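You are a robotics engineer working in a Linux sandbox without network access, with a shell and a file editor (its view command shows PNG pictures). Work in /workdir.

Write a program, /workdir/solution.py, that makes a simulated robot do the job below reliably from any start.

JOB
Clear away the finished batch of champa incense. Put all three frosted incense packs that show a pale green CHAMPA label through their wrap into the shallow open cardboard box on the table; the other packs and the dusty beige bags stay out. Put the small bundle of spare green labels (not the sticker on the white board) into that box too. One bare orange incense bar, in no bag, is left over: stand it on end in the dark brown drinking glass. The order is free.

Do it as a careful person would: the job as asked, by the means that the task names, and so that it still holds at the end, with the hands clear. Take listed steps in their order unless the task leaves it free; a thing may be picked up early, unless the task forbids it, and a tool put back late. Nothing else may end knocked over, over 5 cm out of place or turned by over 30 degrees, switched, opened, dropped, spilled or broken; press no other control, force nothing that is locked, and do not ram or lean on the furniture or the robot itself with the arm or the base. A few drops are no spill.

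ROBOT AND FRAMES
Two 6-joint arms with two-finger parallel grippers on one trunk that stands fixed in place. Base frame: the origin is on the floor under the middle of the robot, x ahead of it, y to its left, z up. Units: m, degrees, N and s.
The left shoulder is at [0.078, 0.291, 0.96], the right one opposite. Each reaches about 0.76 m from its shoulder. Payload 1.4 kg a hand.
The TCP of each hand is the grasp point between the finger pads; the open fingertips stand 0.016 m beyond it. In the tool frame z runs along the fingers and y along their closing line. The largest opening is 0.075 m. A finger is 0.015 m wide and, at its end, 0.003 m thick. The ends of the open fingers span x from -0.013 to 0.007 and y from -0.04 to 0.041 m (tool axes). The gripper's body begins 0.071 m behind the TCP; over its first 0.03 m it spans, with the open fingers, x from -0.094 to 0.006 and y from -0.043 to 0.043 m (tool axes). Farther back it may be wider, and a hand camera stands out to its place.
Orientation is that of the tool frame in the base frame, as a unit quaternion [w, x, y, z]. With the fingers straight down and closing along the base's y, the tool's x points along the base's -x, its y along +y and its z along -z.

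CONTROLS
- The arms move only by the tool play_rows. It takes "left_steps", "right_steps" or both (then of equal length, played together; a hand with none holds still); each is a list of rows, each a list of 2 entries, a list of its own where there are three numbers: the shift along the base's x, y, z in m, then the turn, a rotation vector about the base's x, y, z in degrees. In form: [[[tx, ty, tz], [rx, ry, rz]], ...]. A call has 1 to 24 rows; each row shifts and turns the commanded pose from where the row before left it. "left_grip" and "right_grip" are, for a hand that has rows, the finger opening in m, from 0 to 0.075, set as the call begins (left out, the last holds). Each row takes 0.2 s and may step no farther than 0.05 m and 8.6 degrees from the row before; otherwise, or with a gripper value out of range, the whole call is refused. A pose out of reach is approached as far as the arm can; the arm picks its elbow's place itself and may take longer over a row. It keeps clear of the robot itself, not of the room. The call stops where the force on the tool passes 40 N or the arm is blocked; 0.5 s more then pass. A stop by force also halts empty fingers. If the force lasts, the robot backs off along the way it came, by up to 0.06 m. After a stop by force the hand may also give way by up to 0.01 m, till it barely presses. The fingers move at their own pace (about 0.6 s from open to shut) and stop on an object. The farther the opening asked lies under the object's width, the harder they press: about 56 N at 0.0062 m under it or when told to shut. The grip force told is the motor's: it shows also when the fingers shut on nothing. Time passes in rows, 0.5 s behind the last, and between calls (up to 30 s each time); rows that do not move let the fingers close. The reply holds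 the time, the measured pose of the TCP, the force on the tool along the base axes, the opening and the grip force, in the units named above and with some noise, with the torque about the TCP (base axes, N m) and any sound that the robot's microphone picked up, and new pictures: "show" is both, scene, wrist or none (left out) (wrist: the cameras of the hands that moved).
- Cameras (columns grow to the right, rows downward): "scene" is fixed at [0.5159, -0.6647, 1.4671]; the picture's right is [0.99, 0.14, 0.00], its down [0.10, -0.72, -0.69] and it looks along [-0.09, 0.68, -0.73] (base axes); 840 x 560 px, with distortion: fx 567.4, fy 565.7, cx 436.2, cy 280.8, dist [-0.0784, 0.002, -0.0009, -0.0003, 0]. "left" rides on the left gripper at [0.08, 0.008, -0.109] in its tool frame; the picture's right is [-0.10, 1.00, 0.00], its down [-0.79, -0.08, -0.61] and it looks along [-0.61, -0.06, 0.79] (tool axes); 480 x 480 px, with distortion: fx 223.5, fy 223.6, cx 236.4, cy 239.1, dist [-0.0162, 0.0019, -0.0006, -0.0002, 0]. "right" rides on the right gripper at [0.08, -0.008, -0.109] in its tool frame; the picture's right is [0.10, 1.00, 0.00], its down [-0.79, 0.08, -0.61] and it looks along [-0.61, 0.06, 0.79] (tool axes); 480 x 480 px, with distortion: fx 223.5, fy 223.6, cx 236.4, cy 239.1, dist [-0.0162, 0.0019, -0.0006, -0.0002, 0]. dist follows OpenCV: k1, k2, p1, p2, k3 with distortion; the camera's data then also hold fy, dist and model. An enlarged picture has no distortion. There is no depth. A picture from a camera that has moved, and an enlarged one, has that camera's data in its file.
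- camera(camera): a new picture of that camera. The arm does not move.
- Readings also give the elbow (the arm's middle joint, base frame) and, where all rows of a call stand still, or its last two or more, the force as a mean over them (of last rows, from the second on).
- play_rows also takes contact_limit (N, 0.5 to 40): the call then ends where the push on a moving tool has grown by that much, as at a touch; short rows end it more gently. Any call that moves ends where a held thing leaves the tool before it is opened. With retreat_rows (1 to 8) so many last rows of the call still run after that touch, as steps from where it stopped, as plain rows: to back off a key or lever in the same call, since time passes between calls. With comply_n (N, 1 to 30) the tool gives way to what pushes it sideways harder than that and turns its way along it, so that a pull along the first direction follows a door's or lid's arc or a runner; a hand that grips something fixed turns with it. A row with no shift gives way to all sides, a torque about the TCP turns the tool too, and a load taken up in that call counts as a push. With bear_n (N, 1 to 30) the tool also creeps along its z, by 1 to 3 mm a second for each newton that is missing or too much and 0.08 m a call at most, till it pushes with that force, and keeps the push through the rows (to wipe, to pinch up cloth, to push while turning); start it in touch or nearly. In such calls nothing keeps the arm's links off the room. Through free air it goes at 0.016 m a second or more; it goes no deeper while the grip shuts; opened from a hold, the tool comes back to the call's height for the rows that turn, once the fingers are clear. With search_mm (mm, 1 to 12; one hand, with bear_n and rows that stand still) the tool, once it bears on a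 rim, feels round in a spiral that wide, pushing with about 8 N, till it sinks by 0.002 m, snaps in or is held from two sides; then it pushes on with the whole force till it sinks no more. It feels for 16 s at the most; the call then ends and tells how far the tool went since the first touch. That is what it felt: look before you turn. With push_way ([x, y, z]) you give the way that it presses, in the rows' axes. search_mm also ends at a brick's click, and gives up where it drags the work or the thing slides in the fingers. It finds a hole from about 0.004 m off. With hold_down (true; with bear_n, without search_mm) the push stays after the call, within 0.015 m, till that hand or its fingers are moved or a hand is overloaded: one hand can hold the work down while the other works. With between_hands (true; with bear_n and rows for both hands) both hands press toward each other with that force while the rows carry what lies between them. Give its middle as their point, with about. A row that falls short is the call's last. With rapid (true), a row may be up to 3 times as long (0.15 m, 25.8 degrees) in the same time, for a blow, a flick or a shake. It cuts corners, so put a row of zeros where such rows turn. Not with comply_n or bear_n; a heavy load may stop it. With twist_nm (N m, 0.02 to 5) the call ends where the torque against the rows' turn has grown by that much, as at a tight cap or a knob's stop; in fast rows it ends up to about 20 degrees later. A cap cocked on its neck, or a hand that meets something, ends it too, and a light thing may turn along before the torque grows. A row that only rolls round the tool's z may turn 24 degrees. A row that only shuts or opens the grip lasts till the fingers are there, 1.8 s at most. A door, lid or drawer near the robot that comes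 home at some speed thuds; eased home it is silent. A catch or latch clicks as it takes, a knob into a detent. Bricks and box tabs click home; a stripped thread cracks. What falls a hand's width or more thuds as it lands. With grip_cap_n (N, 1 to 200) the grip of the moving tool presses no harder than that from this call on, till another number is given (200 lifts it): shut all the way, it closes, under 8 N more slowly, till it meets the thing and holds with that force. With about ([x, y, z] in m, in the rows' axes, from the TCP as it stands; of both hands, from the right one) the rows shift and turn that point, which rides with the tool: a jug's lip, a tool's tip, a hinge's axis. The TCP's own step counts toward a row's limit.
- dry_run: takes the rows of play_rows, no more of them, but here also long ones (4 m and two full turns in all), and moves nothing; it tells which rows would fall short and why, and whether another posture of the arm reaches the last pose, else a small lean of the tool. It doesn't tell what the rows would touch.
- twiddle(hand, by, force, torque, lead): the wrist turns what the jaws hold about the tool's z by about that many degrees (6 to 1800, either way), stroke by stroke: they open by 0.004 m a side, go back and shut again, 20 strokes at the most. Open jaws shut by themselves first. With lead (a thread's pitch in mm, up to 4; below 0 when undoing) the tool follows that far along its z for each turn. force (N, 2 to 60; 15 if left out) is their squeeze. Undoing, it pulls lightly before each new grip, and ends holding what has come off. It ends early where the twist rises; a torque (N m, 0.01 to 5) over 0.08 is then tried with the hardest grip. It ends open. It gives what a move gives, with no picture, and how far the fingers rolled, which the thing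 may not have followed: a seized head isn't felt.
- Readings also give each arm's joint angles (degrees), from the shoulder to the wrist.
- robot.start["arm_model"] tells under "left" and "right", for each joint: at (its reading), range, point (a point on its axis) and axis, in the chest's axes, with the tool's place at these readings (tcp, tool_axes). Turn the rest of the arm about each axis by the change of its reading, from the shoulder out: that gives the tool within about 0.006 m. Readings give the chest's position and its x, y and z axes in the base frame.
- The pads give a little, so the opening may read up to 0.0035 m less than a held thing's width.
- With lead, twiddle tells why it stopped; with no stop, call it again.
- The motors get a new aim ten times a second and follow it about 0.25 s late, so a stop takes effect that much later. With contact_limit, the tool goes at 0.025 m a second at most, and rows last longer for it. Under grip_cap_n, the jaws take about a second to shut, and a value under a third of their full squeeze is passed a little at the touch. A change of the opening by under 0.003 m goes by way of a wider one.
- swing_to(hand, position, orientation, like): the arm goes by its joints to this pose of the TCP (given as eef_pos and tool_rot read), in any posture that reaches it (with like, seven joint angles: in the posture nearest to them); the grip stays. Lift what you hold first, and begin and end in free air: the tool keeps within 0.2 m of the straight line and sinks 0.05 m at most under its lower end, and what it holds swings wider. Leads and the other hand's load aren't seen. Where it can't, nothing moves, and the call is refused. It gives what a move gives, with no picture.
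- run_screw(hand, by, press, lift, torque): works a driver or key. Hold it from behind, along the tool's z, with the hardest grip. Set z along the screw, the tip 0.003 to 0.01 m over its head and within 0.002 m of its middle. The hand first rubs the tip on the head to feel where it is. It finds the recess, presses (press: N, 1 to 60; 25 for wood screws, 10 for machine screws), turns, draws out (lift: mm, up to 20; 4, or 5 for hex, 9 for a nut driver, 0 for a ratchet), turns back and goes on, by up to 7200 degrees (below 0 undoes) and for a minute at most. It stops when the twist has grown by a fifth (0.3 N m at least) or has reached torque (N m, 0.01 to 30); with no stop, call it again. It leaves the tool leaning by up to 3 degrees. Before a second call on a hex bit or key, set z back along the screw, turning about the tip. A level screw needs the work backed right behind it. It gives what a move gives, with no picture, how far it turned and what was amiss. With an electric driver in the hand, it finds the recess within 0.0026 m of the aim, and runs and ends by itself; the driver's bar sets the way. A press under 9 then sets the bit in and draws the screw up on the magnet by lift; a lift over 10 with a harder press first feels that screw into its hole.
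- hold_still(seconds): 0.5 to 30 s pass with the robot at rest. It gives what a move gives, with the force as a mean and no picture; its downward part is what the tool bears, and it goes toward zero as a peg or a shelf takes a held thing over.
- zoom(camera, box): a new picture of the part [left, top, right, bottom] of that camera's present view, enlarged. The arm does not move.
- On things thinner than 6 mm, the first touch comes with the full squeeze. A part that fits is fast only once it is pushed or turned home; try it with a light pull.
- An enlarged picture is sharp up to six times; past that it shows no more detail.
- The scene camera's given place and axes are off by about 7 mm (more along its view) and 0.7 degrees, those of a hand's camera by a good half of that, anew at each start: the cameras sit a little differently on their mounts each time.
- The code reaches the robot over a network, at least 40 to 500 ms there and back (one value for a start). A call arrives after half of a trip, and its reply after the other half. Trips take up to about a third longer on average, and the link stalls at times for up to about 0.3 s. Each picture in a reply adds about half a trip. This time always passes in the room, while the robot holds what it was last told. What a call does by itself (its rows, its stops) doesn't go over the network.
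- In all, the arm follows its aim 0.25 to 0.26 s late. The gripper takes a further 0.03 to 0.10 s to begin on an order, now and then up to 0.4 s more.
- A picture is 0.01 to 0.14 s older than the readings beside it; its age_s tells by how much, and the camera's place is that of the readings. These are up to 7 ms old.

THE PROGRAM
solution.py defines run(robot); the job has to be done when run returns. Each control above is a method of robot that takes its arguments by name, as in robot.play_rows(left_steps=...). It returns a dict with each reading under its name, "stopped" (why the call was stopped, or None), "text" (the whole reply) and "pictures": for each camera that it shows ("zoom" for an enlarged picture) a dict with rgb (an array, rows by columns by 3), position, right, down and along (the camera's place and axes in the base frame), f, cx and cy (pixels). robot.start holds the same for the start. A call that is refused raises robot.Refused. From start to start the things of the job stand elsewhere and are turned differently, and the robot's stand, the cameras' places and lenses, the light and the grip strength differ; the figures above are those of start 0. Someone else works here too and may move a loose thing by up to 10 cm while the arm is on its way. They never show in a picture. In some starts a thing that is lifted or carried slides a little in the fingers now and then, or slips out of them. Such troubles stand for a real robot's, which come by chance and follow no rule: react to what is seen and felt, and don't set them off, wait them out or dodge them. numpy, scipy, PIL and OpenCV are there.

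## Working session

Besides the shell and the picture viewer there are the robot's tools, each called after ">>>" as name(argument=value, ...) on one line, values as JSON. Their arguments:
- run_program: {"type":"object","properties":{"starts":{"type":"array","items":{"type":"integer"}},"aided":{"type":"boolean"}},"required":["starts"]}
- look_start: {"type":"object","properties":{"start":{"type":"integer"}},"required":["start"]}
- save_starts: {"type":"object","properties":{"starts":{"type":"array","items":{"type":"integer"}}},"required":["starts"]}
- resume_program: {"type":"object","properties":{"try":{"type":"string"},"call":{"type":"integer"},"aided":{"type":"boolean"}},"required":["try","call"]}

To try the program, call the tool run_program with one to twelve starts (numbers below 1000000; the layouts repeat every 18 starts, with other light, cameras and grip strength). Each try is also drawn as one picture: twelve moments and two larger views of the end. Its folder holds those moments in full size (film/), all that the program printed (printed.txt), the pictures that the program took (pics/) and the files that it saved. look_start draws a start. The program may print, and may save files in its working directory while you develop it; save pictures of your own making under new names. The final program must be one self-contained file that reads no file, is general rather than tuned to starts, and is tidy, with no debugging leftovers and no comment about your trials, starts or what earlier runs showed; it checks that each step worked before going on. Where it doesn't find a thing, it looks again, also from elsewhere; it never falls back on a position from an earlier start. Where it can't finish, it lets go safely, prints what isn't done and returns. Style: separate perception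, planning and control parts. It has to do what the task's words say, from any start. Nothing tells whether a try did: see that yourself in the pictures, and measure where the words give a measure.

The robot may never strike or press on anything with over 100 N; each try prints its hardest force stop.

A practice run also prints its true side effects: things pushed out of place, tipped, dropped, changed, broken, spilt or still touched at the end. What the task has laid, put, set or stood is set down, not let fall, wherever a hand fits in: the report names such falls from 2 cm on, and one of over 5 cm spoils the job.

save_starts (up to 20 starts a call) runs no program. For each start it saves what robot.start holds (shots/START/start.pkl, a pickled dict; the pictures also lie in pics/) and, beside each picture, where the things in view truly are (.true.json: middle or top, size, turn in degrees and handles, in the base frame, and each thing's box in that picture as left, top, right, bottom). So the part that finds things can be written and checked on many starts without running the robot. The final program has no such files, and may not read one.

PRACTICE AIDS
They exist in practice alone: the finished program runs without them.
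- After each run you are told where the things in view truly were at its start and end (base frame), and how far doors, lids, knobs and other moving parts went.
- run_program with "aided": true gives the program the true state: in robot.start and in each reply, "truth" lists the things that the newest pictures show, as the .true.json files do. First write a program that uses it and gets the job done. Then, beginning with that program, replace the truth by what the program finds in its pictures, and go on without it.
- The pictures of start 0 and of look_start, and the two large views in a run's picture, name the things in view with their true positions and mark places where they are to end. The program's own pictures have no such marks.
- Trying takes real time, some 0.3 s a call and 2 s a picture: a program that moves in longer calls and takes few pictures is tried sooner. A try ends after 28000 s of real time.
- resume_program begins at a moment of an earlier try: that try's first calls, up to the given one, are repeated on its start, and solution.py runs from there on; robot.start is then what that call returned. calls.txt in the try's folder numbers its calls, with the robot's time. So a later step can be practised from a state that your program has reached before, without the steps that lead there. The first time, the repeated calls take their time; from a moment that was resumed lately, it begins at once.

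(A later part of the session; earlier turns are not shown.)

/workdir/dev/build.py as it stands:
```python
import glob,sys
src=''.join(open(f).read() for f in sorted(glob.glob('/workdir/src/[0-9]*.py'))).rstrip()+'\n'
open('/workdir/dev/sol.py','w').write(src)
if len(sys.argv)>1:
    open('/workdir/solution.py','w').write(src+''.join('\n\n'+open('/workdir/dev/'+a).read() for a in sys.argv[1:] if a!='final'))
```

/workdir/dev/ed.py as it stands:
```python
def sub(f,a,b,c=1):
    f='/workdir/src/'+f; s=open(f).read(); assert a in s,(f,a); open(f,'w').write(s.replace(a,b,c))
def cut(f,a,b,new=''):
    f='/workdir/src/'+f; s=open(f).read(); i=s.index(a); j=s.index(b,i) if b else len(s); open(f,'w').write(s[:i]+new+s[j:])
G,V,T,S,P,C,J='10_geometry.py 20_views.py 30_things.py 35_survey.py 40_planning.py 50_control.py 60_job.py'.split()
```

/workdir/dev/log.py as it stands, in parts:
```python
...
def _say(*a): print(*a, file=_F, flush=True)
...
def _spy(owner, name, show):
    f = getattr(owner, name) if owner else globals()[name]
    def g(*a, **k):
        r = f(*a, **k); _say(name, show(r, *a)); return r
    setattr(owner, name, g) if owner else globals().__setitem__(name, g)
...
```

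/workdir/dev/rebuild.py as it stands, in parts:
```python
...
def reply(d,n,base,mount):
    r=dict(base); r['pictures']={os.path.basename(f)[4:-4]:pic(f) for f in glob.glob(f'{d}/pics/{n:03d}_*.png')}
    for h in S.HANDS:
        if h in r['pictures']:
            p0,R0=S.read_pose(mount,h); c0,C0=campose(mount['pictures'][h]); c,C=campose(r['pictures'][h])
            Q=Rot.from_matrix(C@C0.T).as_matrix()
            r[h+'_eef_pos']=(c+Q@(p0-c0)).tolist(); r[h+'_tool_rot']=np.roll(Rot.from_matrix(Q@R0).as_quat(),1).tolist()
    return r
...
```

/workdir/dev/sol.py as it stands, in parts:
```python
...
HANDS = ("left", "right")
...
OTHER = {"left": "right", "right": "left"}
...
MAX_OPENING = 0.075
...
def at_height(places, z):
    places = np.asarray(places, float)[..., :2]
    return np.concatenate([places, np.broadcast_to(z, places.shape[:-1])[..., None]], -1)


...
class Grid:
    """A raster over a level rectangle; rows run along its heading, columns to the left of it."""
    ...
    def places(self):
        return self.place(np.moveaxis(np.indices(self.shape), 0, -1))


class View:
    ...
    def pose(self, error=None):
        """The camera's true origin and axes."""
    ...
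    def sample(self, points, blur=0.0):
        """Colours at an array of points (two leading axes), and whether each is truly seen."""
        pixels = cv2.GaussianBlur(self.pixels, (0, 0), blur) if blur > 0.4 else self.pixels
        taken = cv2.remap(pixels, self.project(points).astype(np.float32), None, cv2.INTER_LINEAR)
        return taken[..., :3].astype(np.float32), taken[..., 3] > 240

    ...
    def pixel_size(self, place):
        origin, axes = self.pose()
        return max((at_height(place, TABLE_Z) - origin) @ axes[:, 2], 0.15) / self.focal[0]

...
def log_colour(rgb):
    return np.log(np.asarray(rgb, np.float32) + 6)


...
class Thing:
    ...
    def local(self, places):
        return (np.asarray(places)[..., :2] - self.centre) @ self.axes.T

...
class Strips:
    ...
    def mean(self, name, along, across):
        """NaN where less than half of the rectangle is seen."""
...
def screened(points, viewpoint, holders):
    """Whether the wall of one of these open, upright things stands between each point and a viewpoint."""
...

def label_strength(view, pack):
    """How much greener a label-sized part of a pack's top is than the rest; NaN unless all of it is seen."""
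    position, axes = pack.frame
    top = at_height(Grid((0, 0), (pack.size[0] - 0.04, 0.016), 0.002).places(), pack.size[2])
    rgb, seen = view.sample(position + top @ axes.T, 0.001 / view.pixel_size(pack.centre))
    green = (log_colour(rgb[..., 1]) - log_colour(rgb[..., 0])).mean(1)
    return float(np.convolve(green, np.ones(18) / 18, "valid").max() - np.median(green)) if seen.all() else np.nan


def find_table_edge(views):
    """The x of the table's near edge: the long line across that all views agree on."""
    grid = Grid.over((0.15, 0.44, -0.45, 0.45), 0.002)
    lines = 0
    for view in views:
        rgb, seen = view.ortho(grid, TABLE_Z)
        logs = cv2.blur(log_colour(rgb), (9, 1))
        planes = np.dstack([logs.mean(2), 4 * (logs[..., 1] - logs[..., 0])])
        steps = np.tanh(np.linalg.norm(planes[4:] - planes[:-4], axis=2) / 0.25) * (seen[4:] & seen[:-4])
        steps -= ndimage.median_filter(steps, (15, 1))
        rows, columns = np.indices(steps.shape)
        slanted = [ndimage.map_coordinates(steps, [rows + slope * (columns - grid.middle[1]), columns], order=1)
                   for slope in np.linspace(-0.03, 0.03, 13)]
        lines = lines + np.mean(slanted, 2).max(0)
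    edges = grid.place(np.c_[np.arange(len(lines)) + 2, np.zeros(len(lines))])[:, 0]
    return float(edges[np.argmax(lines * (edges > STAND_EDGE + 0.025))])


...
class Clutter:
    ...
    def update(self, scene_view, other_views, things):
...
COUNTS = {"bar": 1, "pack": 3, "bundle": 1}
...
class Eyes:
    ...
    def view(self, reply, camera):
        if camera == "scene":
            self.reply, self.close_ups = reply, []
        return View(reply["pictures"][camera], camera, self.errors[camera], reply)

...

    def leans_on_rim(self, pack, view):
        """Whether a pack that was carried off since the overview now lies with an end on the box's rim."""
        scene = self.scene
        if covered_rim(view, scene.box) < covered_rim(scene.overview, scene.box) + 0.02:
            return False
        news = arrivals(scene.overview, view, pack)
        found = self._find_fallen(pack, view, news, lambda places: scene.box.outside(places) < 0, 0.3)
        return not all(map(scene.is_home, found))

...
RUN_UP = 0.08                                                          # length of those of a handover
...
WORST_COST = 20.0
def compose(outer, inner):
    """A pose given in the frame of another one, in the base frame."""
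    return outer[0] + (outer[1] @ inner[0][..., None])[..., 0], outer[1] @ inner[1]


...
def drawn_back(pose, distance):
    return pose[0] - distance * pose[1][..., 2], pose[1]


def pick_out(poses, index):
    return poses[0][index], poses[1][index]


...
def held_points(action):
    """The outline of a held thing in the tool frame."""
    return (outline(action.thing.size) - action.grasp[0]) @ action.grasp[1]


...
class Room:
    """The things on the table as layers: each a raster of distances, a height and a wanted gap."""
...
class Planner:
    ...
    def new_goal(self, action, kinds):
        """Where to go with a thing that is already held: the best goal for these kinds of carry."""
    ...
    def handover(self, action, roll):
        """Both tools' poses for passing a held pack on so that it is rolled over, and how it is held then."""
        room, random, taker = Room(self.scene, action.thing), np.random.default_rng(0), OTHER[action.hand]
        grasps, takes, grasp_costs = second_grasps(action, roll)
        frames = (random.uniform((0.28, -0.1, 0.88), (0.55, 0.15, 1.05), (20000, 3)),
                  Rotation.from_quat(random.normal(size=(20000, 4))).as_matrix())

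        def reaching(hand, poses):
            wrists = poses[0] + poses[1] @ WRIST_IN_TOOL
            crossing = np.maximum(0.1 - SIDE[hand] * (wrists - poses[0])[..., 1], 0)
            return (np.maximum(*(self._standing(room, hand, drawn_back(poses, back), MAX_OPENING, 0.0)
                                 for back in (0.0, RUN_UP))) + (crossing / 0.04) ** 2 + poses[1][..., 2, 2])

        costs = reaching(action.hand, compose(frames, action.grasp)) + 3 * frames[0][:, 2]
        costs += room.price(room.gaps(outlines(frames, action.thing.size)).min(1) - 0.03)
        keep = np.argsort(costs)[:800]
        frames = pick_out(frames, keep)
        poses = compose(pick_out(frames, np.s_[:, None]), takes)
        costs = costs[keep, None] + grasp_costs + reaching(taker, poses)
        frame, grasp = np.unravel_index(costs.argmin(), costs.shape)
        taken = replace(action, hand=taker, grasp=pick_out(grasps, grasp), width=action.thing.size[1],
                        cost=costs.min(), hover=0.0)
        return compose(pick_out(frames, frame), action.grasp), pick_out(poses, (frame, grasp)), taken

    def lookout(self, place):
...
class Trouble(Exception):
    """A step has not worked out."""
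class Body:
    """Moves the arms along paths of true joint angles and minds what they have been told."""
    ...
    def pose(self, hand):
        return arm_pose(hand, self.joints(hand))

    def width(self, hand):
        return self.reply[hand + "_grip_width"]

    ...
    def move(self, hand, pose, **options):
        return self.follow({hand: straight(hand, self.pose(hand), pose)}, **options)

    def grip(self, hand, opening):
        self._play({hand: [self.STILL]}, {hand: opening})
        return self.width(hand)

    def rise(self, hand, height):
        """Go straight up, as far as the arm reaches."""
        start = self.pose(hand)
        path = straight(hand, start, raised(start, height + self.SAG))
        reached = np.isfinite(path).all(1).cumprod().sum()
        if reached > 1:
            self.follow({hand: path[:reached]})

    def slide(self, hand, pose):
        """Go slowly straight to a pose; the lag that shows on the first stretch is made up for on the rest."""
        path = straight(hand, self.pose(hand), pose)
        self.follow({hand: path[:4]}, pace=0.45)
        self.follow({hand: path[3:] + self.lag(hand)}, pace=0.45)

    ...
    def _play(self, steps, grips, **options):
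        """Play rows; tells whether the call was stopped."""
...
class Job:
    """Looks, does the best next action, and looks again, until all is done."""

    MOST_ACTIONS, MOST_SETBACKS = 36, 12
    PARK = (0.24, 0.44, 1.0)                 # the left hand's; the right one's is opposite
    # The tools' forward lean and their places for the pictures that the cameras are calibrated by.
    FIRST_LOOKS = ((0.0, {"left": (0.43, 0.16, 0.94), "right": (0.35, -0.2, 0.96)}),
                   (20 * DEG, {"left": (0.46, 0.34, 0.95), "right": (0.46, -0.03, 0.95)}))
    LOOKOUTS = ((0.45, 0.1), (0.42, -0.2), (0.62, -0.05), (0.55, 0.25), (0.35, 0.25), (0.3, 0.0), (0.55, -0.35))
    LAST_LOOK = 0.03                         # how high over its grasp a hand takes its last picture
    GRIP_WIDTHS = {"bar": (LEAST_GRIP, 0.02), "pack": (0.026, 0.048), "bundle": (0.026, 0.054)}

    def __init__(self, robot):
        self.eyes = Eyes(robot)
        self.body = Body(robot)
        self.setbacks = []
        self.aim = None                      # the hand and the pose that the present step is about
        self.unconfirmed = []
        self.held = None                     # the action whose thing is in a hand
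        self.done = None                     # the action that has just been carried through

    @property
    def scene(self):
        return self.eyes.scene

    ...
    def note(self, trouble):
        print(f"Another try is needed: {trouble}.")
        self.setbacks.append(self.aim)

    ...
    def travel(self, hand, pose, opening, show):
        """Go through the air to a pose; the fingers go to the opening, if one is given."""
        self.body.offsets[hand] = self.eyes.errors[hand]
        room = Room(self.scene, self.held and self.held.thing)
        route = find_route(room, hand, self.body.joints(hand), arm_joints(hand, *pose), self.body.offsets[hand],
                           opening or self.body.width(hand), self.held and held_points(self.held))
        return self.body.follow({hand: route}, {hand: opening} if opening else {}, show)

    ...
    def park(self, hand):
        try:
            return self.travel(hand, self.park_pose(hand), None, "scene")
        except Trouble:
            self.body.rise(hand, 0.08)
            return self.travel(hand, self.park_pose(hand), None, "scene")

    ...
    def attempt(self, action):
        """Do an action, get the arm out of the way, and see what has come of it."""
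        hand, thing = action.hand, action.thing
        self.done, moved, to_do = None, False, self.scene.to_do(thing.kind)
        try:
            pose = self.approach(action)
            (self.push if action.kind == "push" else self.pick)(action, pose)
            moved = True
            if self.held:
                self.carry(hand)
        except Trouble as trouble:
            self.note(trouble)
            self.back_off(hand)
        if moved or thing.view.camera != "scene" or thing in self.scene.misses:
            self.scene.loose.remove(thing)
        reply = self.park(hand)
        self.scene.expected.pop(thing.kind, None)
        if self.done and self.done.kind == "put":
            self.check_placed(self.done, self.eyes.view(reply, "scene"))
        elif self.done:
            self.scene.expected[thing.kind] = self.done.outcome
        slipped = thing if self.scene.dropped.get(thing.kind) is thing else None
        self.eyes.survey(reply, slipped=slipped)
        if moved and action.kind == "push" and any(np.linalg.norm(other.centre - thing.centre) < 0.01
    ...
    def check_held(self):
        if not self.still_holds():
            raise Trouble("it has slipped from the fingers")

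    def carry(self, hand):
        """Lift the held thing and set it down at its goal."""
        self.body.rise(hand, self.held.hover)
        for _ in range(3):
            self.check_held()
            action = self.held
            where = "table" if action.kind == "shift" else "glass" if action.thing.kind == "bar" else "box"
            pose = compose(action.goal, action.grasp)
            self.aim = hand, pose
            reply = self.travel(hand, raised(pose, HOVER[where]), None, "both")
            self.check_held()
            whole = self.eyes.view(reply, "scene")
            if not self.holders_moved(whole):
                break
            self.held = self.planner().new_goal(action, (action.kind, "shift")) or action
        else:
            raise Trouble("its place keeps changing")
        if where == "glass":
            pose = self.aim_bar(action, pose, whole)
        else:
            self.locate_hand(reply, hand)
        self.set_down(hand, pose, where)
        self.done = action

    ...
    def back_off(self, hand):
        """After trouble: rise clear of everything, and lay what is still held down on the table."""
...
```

```bash
cd /workdir/dev; cat > e96.py <<'E'
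from ed import *
cut(T,'def label_strength','def find_table_edge','''def label_strength(view, pack, holders):
    """How much greener a label-sized part of a pack's top is than the rest; NaN unless all of it is seen."""
    position, axes = pack.frame
    top = position + at_height(Grid((0, 0), (pack.size[0] - 0.04, 0.016), 0.002).places(), pack.size[2]) @ axes.T
    rgb, seen = view.sample(top, 0.001 / view.pixel_size(pack.centre))
    seen &= ~screened(top, view.pose()[0], holders)
    green = (log_colour(rgb[..., 1]) - log_colour(rgb[..., 0])).mean(1)
    return float(np.convolve(green, np.ones(18) / 18, "valid").max() - np.median(green)) if seen.all() else np.nan


''')
sub(S,'''    def leans_on_rim(''','''    def label_side(self, pack, on_edge):
        """How far round its length a fallen pack's label lies from its top."""
        plain = label_strength(pack.view, pack, (self.scene.box, self.scene.glass)) < 0.025
        towards_camera = -np.copysign(np.pi / 2, pack.local(pack.view.pose()[0])[1])
        return on_edge * towards_camera + plain * np.pi

    def leans_on_rim(''')
sub(J,'MOST_ACTIONS, MOST_SETBACKS = 36, 12','MOST_ACTIONS, MOST_SETBACKS, MOST_HANDOVERS = 36, 12, 4')
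sub(J,'''        self.unconfirmed = []
''','''        self.unconfirmed = []
        self.handovers = 0
        self.hand = None                     # the one that is at work; the other is parked
''')
sub(J,'''        room = Room(self.scene, self.held and self.held.thing)
''','''        room = Room(self.scene, self.held and self.held.thing)
        load = held_points(self.held) if self.held and self.held.hand == hand else None
''')
sub(J,'self.held and held_points(self.held))','load)')
sub(J,'''        hand, thing = action.hand, action.thing
        self.done, moved''','''        self.hand, thing = action.hand, action.thing
        self.done, moved''')
sub(J,'''                self.carry(hand)
        except Trouble as trouble:
            self.note(trouble)
            self.back_off(hand)''','''                self.turn_label_up()
                self.carry(self.hand)
        except Trouble as trouble:
            self.note(trouble)
            self.back_off(self.hand)''')
sub(J,'reply = self.park(hand)','reply = self.park(self.hand)')
sub(J,'''    def carry(self''','''    def turn_label_up(self):
        """If what is held is a pack that fell on its side or its face, the other hand takes it the right way up."""
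        thing, planner = self.held.thing, self.planner()
        if thing.kind == "pack" and thing.fallen and self.handovers < self.MOST_HANDOVERS:
            roll = self.eyes.label_side(thing, self.body.width(self.hand) < self.GRIP_WIDTHS["pack"][0])
            plan = planner.handover(self.held, roll) if roll else None
            if plan:
                self.handovers += 1
                self.hand_over(*plan)

    def hand_over(self, giving, taking, onward):
        """Bring the hands together at these poses; the taker goes on with the action `onward`."""
        giver, taker, (least, most) = self.hand, onward.hand, self.GRIP_WIDTHS["pack"]
        self.aim = taker, taking
        self.body.rise(giver, self.held.hover)
        self.travel(giver, drawn_back(giving, RUN_UP), None, "none")
        self.check_held()
        try:
            self.travel(taker, drawn_back(taking, RUN_UP), MAX_OPENING, "none")
            self.body.slide(giver, giving)
            self.body.slide(taker, taking)
            if not least < self.body.grip(taker, 0.0) < most:
                raise Trouble("the other hand has not closed on it")
            self.hand, self.held = taker, onward
        finally:
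            self.part_hands()

    def part_hands(self):
        spare = OTHER[self.hand]
        with contextlib.suppress(Trouble):
            self.body.grip(spare, MAX_OPENING)
        for hand in (spare, self.hand):
            with contextlib.suppress(Trouble):
                self.body.move(hand, drawn_back(self.body.pose(hand), RUN_UP), pace=0.45)
        self.park(spare)

    def carry(self''')
sub(P,'''        taken = replace(action, hand=taker, grasp=pick_out(grasps, grasp), width=action.thing.size[1],
                        cost=costs.min(), hover=0.0)
        return compose(pick_out(frames, frame), action.grasp), pick_out(poses, (frame, grasp)), taken
''','''        taken = replace(action, hand=taker, grasp=pick_out(grasps, grasp), width=action.thing.size[1], hover=0.0)
        onward = self.new_goal(taken, ("shift",)) if costs.min() < WORST_COST / 2 else None
        return onward and (compose(pick_out(frames, frame), action.grasp), pick_out(poses, (frame, grasp)), onward)
''')
sub(P,'so that it is rolled over, and how it is held then.','so that it is rolled over, and the carry that follows.')
E
python e96.py; cat > flip.py <<'E'
# practice only: treats packs as face down once, and shows the handover
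COUNTS.update(bar=0, bundle=0)
Job.MOST_SETBACKS, Job.MOST_ACTIONS, Job.MOST_HANDOVERS = 3, 5, 9
_forced = [1]
_turn0 = Job.turn_label_up
def _turn(job):
    if _forced[0] and job.held.thing.kind == 'pack':
        _forced[0] -= 1
        job.scene.dropped['pack'] = replace(job.held.thing)
        return job.hand_over(*job.planner().handover(job.held, np.pi))
    return _turn0(job)
Job.turn_label_up = _turn
E
cat > hspy.py <<'E'
_spy(None, 'label_strength', lambda r, *a: f'{r:.3f}')
_spy(Planner, 'handover', lambda r, p, a, roll: f'roll {np.degrees(roll):.0f} ' + (f'at {r[0][0]*1000} z {r[0][1][:,2]*100} {r[1][1][:,2]*100} grasp {r[2].grasp[0]*1000} pitch {np.degrees(np.arcsin(-r[2].grasp[1][2,0])):.0f}' if r else 'NONE'))
_grip0, _over0, _part0 = Body.grip, Job.hand_over, Job.part_hands
_in = [None]
def _over(job, g, t, o):
    _in[0] = (job, g, t)
    try: return _over0(job, g, t, o)
    finally: _in[0] = None
def _grip(b, hand, opening):
    if _in[0] and opening == 0:
        job, g, t = _in[0]
        _say('miss', (b.pose(OTHER[hand])[0]-g[0])*1000, (b.pose(hand)[0]-t[0])*1000)
        b._play({h: [b.STILL] for h in HANDS}, {}, show='both')
    r = _grip0(b, hand, opening)
    if _in[0]: _say('forces', [np.array(b.reply[h+'_force']) for h in HANDS], [b.width(h) for h in HANDS])
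    return r
Job.hand_over, Body.grip = _over, _grip
E
python build.py log.py flip.py hspy.py; awk 'length>120{print FILENAME": "FNR}' sol.py; python -c "import sys; sys.path.insert(0,'..'); import solution"
```

```text
(no output)
```

>>> run_program(starts=[218,216], aided=true)

```text
start 218: the program ran to its end; ended at 283 s after 102 calls; force stops 0; side effects: pack champa tipped; picture: runs/027_start218/film.png
truly, at the start (base frame, m): incense bar middle [0.376, 0.066, 0.755], turned 102.0 degrees; tumbler top [0.562, -0.054, 0.754], turned 102.0 degrees; incense pack middle [0.333, 0.128, 0.757], turned 91.0 degrees; order box top [0.357, -0.158, 0.754], turned 166.0 degrees; incense pack middle [0.436, 0.202, 0.758], turned -97.0 degrees; bundle of champa labels middle [0.598, 0.204, 0.755], turned 106.0 degrees; incense pack middle [0.422, 0.242, 0.757], turned -97.0 degrees; open order box middle [0.357, -0.158, 0.785], turned 166.0 degrees; tape strip middle [0.25, 0.085, 0.75], turned -90.0 degrees; tape strip middle [0.25, 0.029, 0.75], turned -84.0 degrees; label slip middle [0.479, 0.115, 0.751]; incense pack middle [0.415, 0.313, 0.757], turned -107.0 degrees; incense pack middle [0.419, 0.352, 0.763], turned -106.0 degrees; dark brown glass tumbler middle [0.562, -0.054, 0.813], turned 102.0 degrees; incense pack middle [0.415, 0.392, 0.761], turned -106.0 degrees; packing tape roll middle [0.387, -0.421, 0.774], turned -90.0 degrees
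truly, at the end (base frame, m): incense bar middle [0.376, 0.066, 0.755], turned 102.0 degrees; incense pack middle [0.509, 0.059, 0.757], turned -41.0 degrees; order box top [0.362, -0.158, 0.754], turned 166.0 degrees; incense pack middle [0.329, -0.129, 0.762], turned -176.0 degrees; bundle of champa labels middle [0.598, 0.204, 0.755], turned 106.0 degrees; incense pack middle [0.392, -0.155, 0.761], turned 5.0 degrees; packing tape roll middle [0.387, -0.421, 0.774], turned -90.0 degrees; new cellophane bag middle [0.399, 0.477, 0.755]; sealed bundle of cellophane bags middle [0.404, 0.471, 0.752]; incense pack middle [0.415, 0.392, 0.761], turned -106.0 degrees; incense pack middle [0.419, 0.352, 0.763], turned -106.0 degrees; crumpled empty bag middle [0.398, 0.603, 0.762]; incense pack middle [0.415, 0.313, 0.757], turned -107.0 degrees; crumpled empty bag middle [0.459, 0.532, 0.757]; new cellophane bag middle [0.438, -0.625, 0.75]; open order box middle [0.362, -0.158, 0.785], turned 166.0 degrees
Not done: pack.

start 216: the program ran to its end; ended at 60 s after 17 calls; force stops 0; side effects: none; picture: runs/027_start216/film.png
truly, at the start (base frame, m): incense bar middle [0.47, 0.02, 0.755], turned -90.0 degrees; tumbler top [0.627, -0.043, 0.754], turned -157.0 degrees; incense pack middle [0.362, 0.083, 0.757], turned 84.0 degrees; order box top [0.414, -0.216, 0.754], turned -19.0 degrees; incense pack middle [0.486, 0.151, 0.758], turned -97.0 degrees; bundle of champa labels middle [0.686, 0.141, 0.755], turned 19.0 degrees; incense pack middle [0.472, 0.192, 0.757], turned -97.0 degrees; open order box middle [0.414, -0.216, 0.785], turned -19.0 degrees; incense pack middle [0.465, 0.263, 0.757], turned -107.0 degrees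; label slip middle [0.529, 0.065, 0.751]; incense pack middle [0.469, 0.302, 0.763], turned -106.0 degrees; incense pack middle [0.465, 0.342, 0.761], turned -106.0 degrees; dark brown glass tumbler middle [0.627, -0.043, 0.813], turned -157.0 degrees
truly, at the end (base frame, m): incense bar middle [0.47, 0.02, 0.755], turned -90.0 degrees; tumbler top [0.627, -0.043, 0.754], turned -157.0 degrees; incense pack middle [0.363, 0.088, 0.757], turned 84.0 degrees; order box top [0.414, -0.216, 0.754], turned -19.0 degrees; incense pack middle [0.486, 0.151, 0.758], turned -97.0 degrees; bundle of champa labels middle [0.686, 0.141, 0.755], turned 19.0 degrees; incense pack middle [0.472, 0.192, 0.757], turned -97.0 degrees; tape strip middle [0.3, 0.035, 0.75], turned -90.0 degrees; tape strip middle [0.3, -0.021, 0.75], turned -84.0 degrees; label slip middle [0.529, 0.065, 0.751]; incense pack middle [0.465, 0.263, 0.757], turned -107.0 degrees; incense pack middle [0.469, 0.302, 0.763], turned -106.0 degrees; incense pack middle [0.465, 0.342, 0.761], turned -106.0 degrees; dark brown glass tumbler middle [0.627, -0.043, 0.813], turned -157.0 degrees; new cellophane bag middle [0.449, 0.427, 0.755]; sealed bundle of cellophane bags middle [0.454, 0.421, 0.752]
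The job cannot go on: <run_path>._over() argument after * must be an iterable, not NoneType.
Not done: pack.
```

```bash
cd /workdir/runs; cut -c1-190 027_start218/trace.txt | grep -v "^locate\|find_holders" | head -120; tail -20 027_start216/trace.txt | cut -c1-200; ls 027_start218/pics/*.png | xargs -n1 basename | grep -v zoom | sed 's/.png//' | tr '\n' ' '
```

```text
   #1 left rows 6 wall 12/12 t 1.9 p [426. 160. 943.] F [-6.  2. -1.] w 0.075  
   #2 left rows 7 wall 13/25 t 4.1 p [461. 340. 948.] F [ 4. -0.  1.] w 0.075  
   #3 left rows 14 wall 24/49 t 7.7 p [ 243.  443. 1001.] F [3. 0. 1.] w 0.075  
calibrate edge 0.249 [[1.0, -2.7, 3.5, -3.4, -1.0, -0.3], [0.2, 3.4, -3.6, 3.1, 2.6, -0.9]]
survey box [ 356. -162.] 76 s0.71 | glass [559. -63.] 0 s0.59 | bowl [ 377. -424.] 0 s0.89 | bowl [612. 274.] 0 s0.81 | pack [336. 122.] 1 s0.92 | pack [438. 193.] -7 s0.85 | pack [427. 234.
next_action ==== put pack [336. 122.] 1 s0.92 right pitch 9 at [320. 122. 766.] open 72 to [ 382. -185.  770.] cost 0.3
   #7 right rows 18 wall 35/125 t 44.5 p [316. 128. 853.] F [ -7. -12.  -1.] w 0.0721  
   #8 right rows 4 wall 8/135 t 47.5 p [310. 135. 811.] F [ 0. -1.  1.] w 0.0721  
confirm pack [335. 123.] 0 s0.92 | wrist: pack [334. 123.] 0 s0.77 like 0.87 0.97
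   #9 right rows 2 wall 4/139 t 49.3 p [310. 136. 807.] F [0. 0. 2.] w 0.0721  
   #10 right rows 5 wall 4/143 t 50.5 p [308. 134. 799.] F [-0.  1.  0.] w 0.0721 stopped in row 2 (right hand): the force on the tool changed by as much as was asked; the  
   #11 right rows 5 wall 16/159 t 53.1 p [308. 138. 772.] F [-3. -6.  5.] w 0.0721  
touch_down height -2.6 off [ 0.  2. -3.]
   #12 right rows 1 wall 2/161 t 54.8 p [308. 137. 772.] F [-3. -4.  5.] w 0.0357  
new_goal ==== shift pack [336. 122.] 1 s0.92 left pitch 45 at [388. 122. 764.] open 72 to [552.  98. 764.] cost 18.8
handover roll 180 at [ 470.  127. 1054.] z [17. 98. -5.] [ 66. -72. -22.] grasp [52.  0. 14.] pitch 45
   #13 right rows 4 wall 9/172 t 57.8 p [309. 137. 848.] F [ 1.  2. -1.] w 0.0357  
   #14 right rows 13 wall 24/196 t 61.7 p [ 436.   46. 1065.] F [ 6.  2. -1.] w 0.0357  
   #15 left rows 15 wall 25/222 t 65.9 p [ 500.  206. 1050.] F [0. 1. 2.] w 0.075  
   #16 right rows 3 wall 4/226 t 67.2 p [ 438.   64. 1071.] F [-3. -2. -0.] w 0.0352  
   #17 right rows 4 wall 8/234 t 68.6 p [ 446.  122. 1068.] F [-5. -2. -1.] w 0.0352  
   #18 left rows 3 wall 4/238 t 69.9 p [ 511.  194. 1043.] F [-5. -0. -0.] w 0.075  
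   #19 left rows 5 wall 9/247 t 71.5 p [ 551.  143. 1026.] F [-4.  1.  1.] w 0.075  
miss [-1.  0. -1.] [-0. -0.  1.]
   #20 left rows 1 wall 2/249 t 72.4 p [ 551.  143. 1026.] F [-4.  1.  0.] w 0.075  
   #21 left rows 1 wall 1/251 t 74.3 p [ 551.  143. 1024.] F [-3.  1.  1.] w 0.0356  
forces [array([-3.,  1.,  1.]), array([-4., -3., -0.])] [0.0356, 0.0352]
   #22 right rows 1 wall 1/252 t 75.4 p [ 447.  122. 1070.] F [-4. -3.  1.] w 0.0744  
forces [array([-3.,  1., -0.]), array([-4., -3.,  1.])] [0.0356, 0.0744]
   #23 right rows 5 wall 10/261 t 77.0 p [ 435.   48. 1068.] F [ 6.  3. -0.] w 0.0744  
   #24 left rows 6 wall 11/273 t 78.9 p [ 503.  203. 1041.] F [ 4. -0. -0.] w 0.0356  
   #25 right rows 20 wall 33/306 t 84.2 p [ 248. -428.  999.] F [ 2. -1.  2.] w 0.0744  
   #26 left rows 2 wall 5/311 t 85.4 p [ 505.  204. 1045.] F [ 1. -1. -3.] w 0.0356  
   #27 left rows 15 wall 29/340 t 89.7 p [553. 112. 827.] F [-7.  5. -1.] w 0.0356  
   #28 left rows 2 wall 4/346 t 91.8 p [556. 111. 821.] F [0. 1. 2.] w 0.0356  
   #29 left rows 8 wall 8/354 t 93.2 p [552. 114. 808.] F [-0.  1. -1.] w 0.0356 stopped in row 2 (left hand): the force on the tool changed by as much as was asked; the c 
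   #30 left rows 7 wall 31/385 t 97.1 p [554. 109. 766.] F [-4.  2.  9.] w 0.0356  
touch_down height 8.8 off [ 0. -2.  9.]
   #31 left rows 2 wall 5/390 t 98.1 p [554. 108. 767.] F [1. 0. 1.] w 0.0356  
   #32 left rows 1 wall 1/391 t 99.2 p [554. 108. 767.] F [ 1. -1. -0.] w 0.0476  
   #33 left rows 3 wall 6/397 t 100.4 p [554. 108. 845.] F [-2.  3. -2.] w 0.0476  
   #34 left rows 15 wall 24/421 t 104.7 p [ 240.  448. 1010.] F [4. 1. 2.] w 0.0476  
find_fallen scene pack [510.  47.] 49 s0.35
survey box [ 356. -162.] 76 s0.69 | glass [560. -63.] 0 s0.59 | bowl [ 377. -424.] 0 s0.89 | bowl [612. 274.] 0 s0.81 | pack [438. 193.] -7 s0.85 | pack [427. 234.] -7 s0.84
next_action ==== push pack [427. 234.] -7 s0.84 left pitch 15 at [531. 221. 766.] open 8 to [418. 235. 766.] cost 2.6
   #38 left rows 12 wall 22/460 t 121.9 p [529. 231. 837.] F [-5.  2.  0.] w 0.0069  
   #39 left rows 3 wall 6/467 t 124.7 p [537. 229. 803.] F [ 1. -0.  1.] w 0.0069  
confirm pack [427. 234.] -7 s0.84 | wrist: None like 0.82 -1.00
   #40 left rows 2 wall 2/469 t 126.4 p [537. 229. 802.] F [5. 0. 1.] w 0.0069  
   #41 left rows 5 wall 5/475 t 127.7 p [531. 230. 792.] F [-1. -0. -1.] w 0.0069 stopped in row 2 (left hand): the force on the tool changed by as much as was asked; the c 
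   #42 left rows 5 wall 19/494 t 130.4 p [532. 228. 765.] F [0. 1. 8.] w 0.0069  
touch_down height 2.0 off [-1. -1.  2.]
   #43 left rows 4 wall 7/500 t 131.9 p [511. 230. 766.] F [ 8.  0. -1.] w 0.0069  
   #44 left rows 6 wall 10/511 t 133.8 p [422. 242. 765.] F [ 4. -1. -2.] w 0.0069  
   #45 left rows 3 wall 7/517 t 135.0 p [419. 242. 848.] F [-1.  1. -2.] w 0.0069  
   #46 left rows 10 wall 16/534 t 138.2 p [ 238.  446. 1010.] F [2. 2. 1.] w 0.0069  
find_fallen scene pack [512. 349.] 74 s0.31 z764 tilt 0
survey box [ 356. -162.] 76 s0.69 | glass [560. -63.] 0 s0.59 | bowl [ 377. -424.] 0 s0.89 | bowl [612. 274.] 0 s0.81 | pack [438. 194.] -7 s0.88 | pack [333. 246.] -6 s0.83
next_action ==== put pack [438. 194.] -7 s0.88 left pitch 15 at [434. 194. 766.] open 69 to [ 329. -136.  770.] cost 1.6
   #51 left rows 11 wall 21/572 t 155.3 p [437. 200. 840.] F [-4.  1. -0.] w 0.0695  
   #52 left rows 4 wall 7/580 t 158.1 p [439. 199. 801.] F [1. 0. 1.] w 0.0695  
confirm pack [442. 191.] -7 s0.88 | wrist: pack [445. 191.] -7 s0.56 like 0.81 0.92
   #53 left rows 2 wall 4/585 t 160.0 p [438. 198. 793.] F [-3.  2.  1.] w 0.0695  
   #54 left rows 4 wall 17/601 t 162.6 p [444. 197. 766.] F [-0. -1.  1.] w 0.0695 stopped in row 4 (left hand): the force on the tool changed by as much as was asked; the c 
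   #55 left rows 2 wall 8/610 t 164.3 p [444. 197. 765.] F [ 2. -2. 12.] w 0.0694  
touch_down height 2.9 off [ 4. -1.  3.]
   #56 left rows 1 wall 1/611 t 166.1 p [447. 197. 764.] F [-1.  0. 11.] w 0.0334  
   #57 left rows 4 wall 8/619 t 167.5 p [444. 198. 842.] F [-1.  0. -1.] w 0.0334  
   #58 left rows 13 wall 22/642 t 171.4 p [ 336. -126.  865.] F [ 4. -6.  1.] w 0.0334  
   #59 left rows 2 wall 5/648 t 174.1 p [ 330. -128.  857.] F [-0. -0.  1.] w 0.0334  
   #60 left rows 11 wall 4/652 t 175.2 p [ 329. -127.  854.] F [-0. -0. -0.] w 0.0334 stopped in row 1 (left hand): the force on the tool changed by as much as was asked; the c 
   #61 left rows 11 wall 44/695 t 180.6 p [ 330. -137.  774.] F [-3.  3. 11.] w 0.0334  
touch_down height 9.2 off [ 1. -8.  9.]
   #62 left rows 2 wall 4/699 t 181.6 p [ 332. -136.  776.] F [ 3. -5.  1.] w 0.0334  
   #63 left rows 1 wall 1/701 t 183.5 p [ 331. -137.  776.] F [ 0. -0.  0.] w 0.0456  
   #64 left rows 4 wall 7/708 t 184.9 p [ 331. -135.  884.] F [ 4. -7.  1.] w 0.0456  
   #65 left rows 18 wall 30/738 t 189.7 p [ 239.  444. 1009.] F [2. 0. 2.] w 0.0456  
covers_box_floor 0.7586206896551724
find_fallen scene pack [512. 349.] 74 s0.32 z764 tilt 0
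survey box [ 361. -162.] 75 s0.69 | glass [559. -63.] 0 s0.57 | bowl [ 377. -424.] 0 s0.89 | bowl [612. 274.] 0 s0.81 | pack [333. 246.] -6 s0.82
next_action ==== shift pack [333. 246.] -6 s0.82 left pitch -9 at [332. 246. 767.] open 75 to [321. 179. 767.] cost 2.9
   #69 left rows 9 wall 17/769 t 203.3 p [333. 249. 844.] F [-3.  1. -1.] w 0.075  
   #70 left rows 4 wall 8/777 t 206.2 p [332. 250. 804.] F [-1. -0.  2.] w 0.075  
confirm pack [331. 245.] -6 s0.82 | wrist: pack [329. 245.] -6 s0.75 like 0.69 -1.00
   #71 left rows 2 wall 4/782 t 207.9 p [331. 250. 798.] F [-0.  1.  2.] w 0.075  
   #72 left rows 5 wall 18/800 t 210.5 p [328. 252. 771.] F [ 1. -0.  0.] w 0.075 stopped in row 5 (left hand): the force on the tool changed by as much as was asked; the c 
   #73 left rows 3 wall 10/810 t 212.3 p [328. 252. 771.] F [ 0. -0. -0.] w 0.075 stopped in row 3 (left hand): the force on the tool changed by as much as was asked; the c 
touch_down height 4.3 off [-1. -0.  4.]
   #74 left rows 1 wall 1/812 t 214.1 p [330. 252. 770.] F [-1.  0.  0.] w 0.0417  
   #75 left rows 3 wall 6/818 t 215.3 p [330. 253. 848.] F [-2. -0. -3.] w 0.0417  
   #76 left rows 13 wall 23/842 t 219.2 p [327. 188. 832.] F [ 3.  0. -1.] w 0.0417  
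   #77 left rows 2 wall 6/849 t 221.8 p [327. 188. 819.] F [-1. -0.  2.] w 0.0417  
   #78 left rows 8 wall 25/874 t 225.4 p [323. 184. 765.] F [ 0. -0.  0.] w 0.0417 stopped in row 7 (left hand): the force on the tool changed by as much as was asked; the c 
   #79 left rows 3 wall 9/884 t 226.9 p [321. 184. 765.] F [ 2.  0. -1.] w 0.0417 stopped in row 3 (left hand): the force on the tool changed by as much as was asked; the c 
touch_down height 4.2 off [-3. -3.  4.]
   #80 left rows 1 wall 1/885 t 228.0 p [322. 185. 764.] F [ 1. -1. -0.] w 0.0537  
   #81 left rows 3 wall 7/891 t 229.2 p [322. 186. 846.] F [-0. -1. -2.] w 0.0537  
   #82 left rows 13 wall 23/915 t 233.0 p [ 236.  446. 1000.] F [-0. -1. -2.] w 0.0537  
find_fallen scene pack [512. 349.] 74 s0.32 z764 tilt 0
survey box [ 361. -162.] 75 s0.69 | glass [559. -63.] 0 s0.56 | bowl [ 377. -424.] 0 s0.89 | bowl [612. 274.] 0 s0.81 | pack [324. 170.] 81 s0.80
next_action ==== put pack [324. 170.] 81 s0.80 right pitch 21 at [325. 177. 766.] open 75 to [ 394. -149.  770.] cost 1.4
   #87 right rows 20 wall 36/964 t 247.8 p [319. 189. 858.] F [-2. -2.  1.] w 0.0744  
   #88 right rows 4 wall 7/973 t 250.8 p [324. 195. 816.] F [-0.  0.  2.] w 0.0744  
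confirm pack [326. 171.] 84 s0.80 | wrist: pack [326. 173.] 84 s0.54 like 0.83 0.86
   #89 right rows 2 wall 4/977 t 252.6 p [326. 195. 812.] F [-5. -8.  0.] w 0.0744  
   #90 right rows 5 wall 4/981 t 253.7 p [324. 196. 812.] F [-2. -3. -1.] w 0.0744 stopped in row 1 (right hand): the force on the tool changed by as much as was asked; the  
   #91 right rows 6 wall 21/1003 t 256.9 p [320. 189. 775.] F [ 0. -0.  7.] w 0.0744  
touch_down height 1.4 off [-2. -3.  1.]
   #92 right rows 1 wall 1/1004 t 258.6 p [319. 191. 776.] F [1. 0. 7.] w 0.0419  
   #93 right rows 4 wall 8/1012 t 260.1 p [320. 189. 846.] F [ 0. -0. -2.] w 0.0419  
   #94 right rows 11 wall 19/1032 t 263.6 p [ 388. -143.  868.] F [ 4.  2. -1.] w 0.0419  
   #95 right rows 2 wall 5/1039 t 266.9 p [ 394. -145.  862.] F [-0. -0.  2.] w 0.0419  
   #96 right rows 10 wall 36/1075 t 271.8 p [ 392. -147.  775.] F [0. 0. 1.] w 0.0419 stopped in row 10 (right hand): the force on the tool changed by as much as was asked; the 
touch_down height 1.8 off [-1. -1.  2.]
   #97 right rows 1 wall 2/1077 t 272.8 p [ 391. -148.  775.] F [-1.  1.  1.] w 0.054  
   #98 right rows 4 wall 8/1085 t 274.3 p [ 390. -149.  876.] F [ 1.  1. -3.] w 0.054  
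   #99 right rows 15 wall 25/1110 t 278.4 p [ 251. -435.  992.] F [ 1. -2.  2.] w 0.054  
covers_box_floor 0.7527018436109345
find_fallen scene pack [512. 349.] 74 s0.32 z764 tilt 0
survey box [ 361. -162.] 76 s0.79 | glass [559. -63.] 0 s0.57 | bowl [ 377. -424.] 0 s0.90 | bowl [612. 274.] 0 s0.81
  File "solution.py", line 2355, in _w
    try: _work(job)
         ~~~~~^^^^^
  File "solution.py", line 2008, in work
    self.attempt(action)
    ~~~~~~~~~~~~^^^^^^^^
  File "solution.py", line 2092, in attempt
    self.turn_label_up()
    ~~~~~~~~~~~~~~~~~~^^
  File "solution.py", line 2370, in _turn
    return job.hand_over(*job.planner().handover(job.held, np.pi))
           ~~~~~~~~~~~~~^^^^^^^^^^^^^^^^^^^^^^^^^^^^^^^^^^^^^^^^^^
TypeError: <run_path>._over() argument after * must be an iterable, not NoneType

   #13 right rows 2 wall 3/159 t 55.8 p [351. 117. 777.] F [1. 1. 5.] w 0.0355  
   #14 right rows 1 wall 3/161 t 56.6 p [350. 117. 776.] F [2. 2. 6.] w 0.0355  
touch_down height -5.8 off [ 0.  0. -6.]
   #15 right rows 2 wall 4/165 t 57.7 p [351. 117. 778.] F [-2. -4.  0.] w 0.0355  
   #16 right rows 1 wall 1/166 t 58.8 p [351. 117. 778.] F [-2. -2. -0.] w 0.0475  
   #17 right rows 4 wall 8/174 t 60.3 p [351. 113. 889.] F [-4. -6. -2.] w 0.0475  
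000_left 000_right 000_scene 001_left 001_right 002_left 002_right 003_scene 008_right 008_scene 009_right 009_scene 024_left 024_right 024_scene 030_scene 032_left 032_scene 040_scene 044_left 044_scene 045_left 045_scene 053_scene 058_left 058_scene 059_left 059_scene 066_left 066_scene 074_scene 078_left 078_scene 079_left 079_scene 085_left 085_scene 091_scene 096_right 096_scene 097_right 097_scene 103_right 103_scene 108_scene 
```

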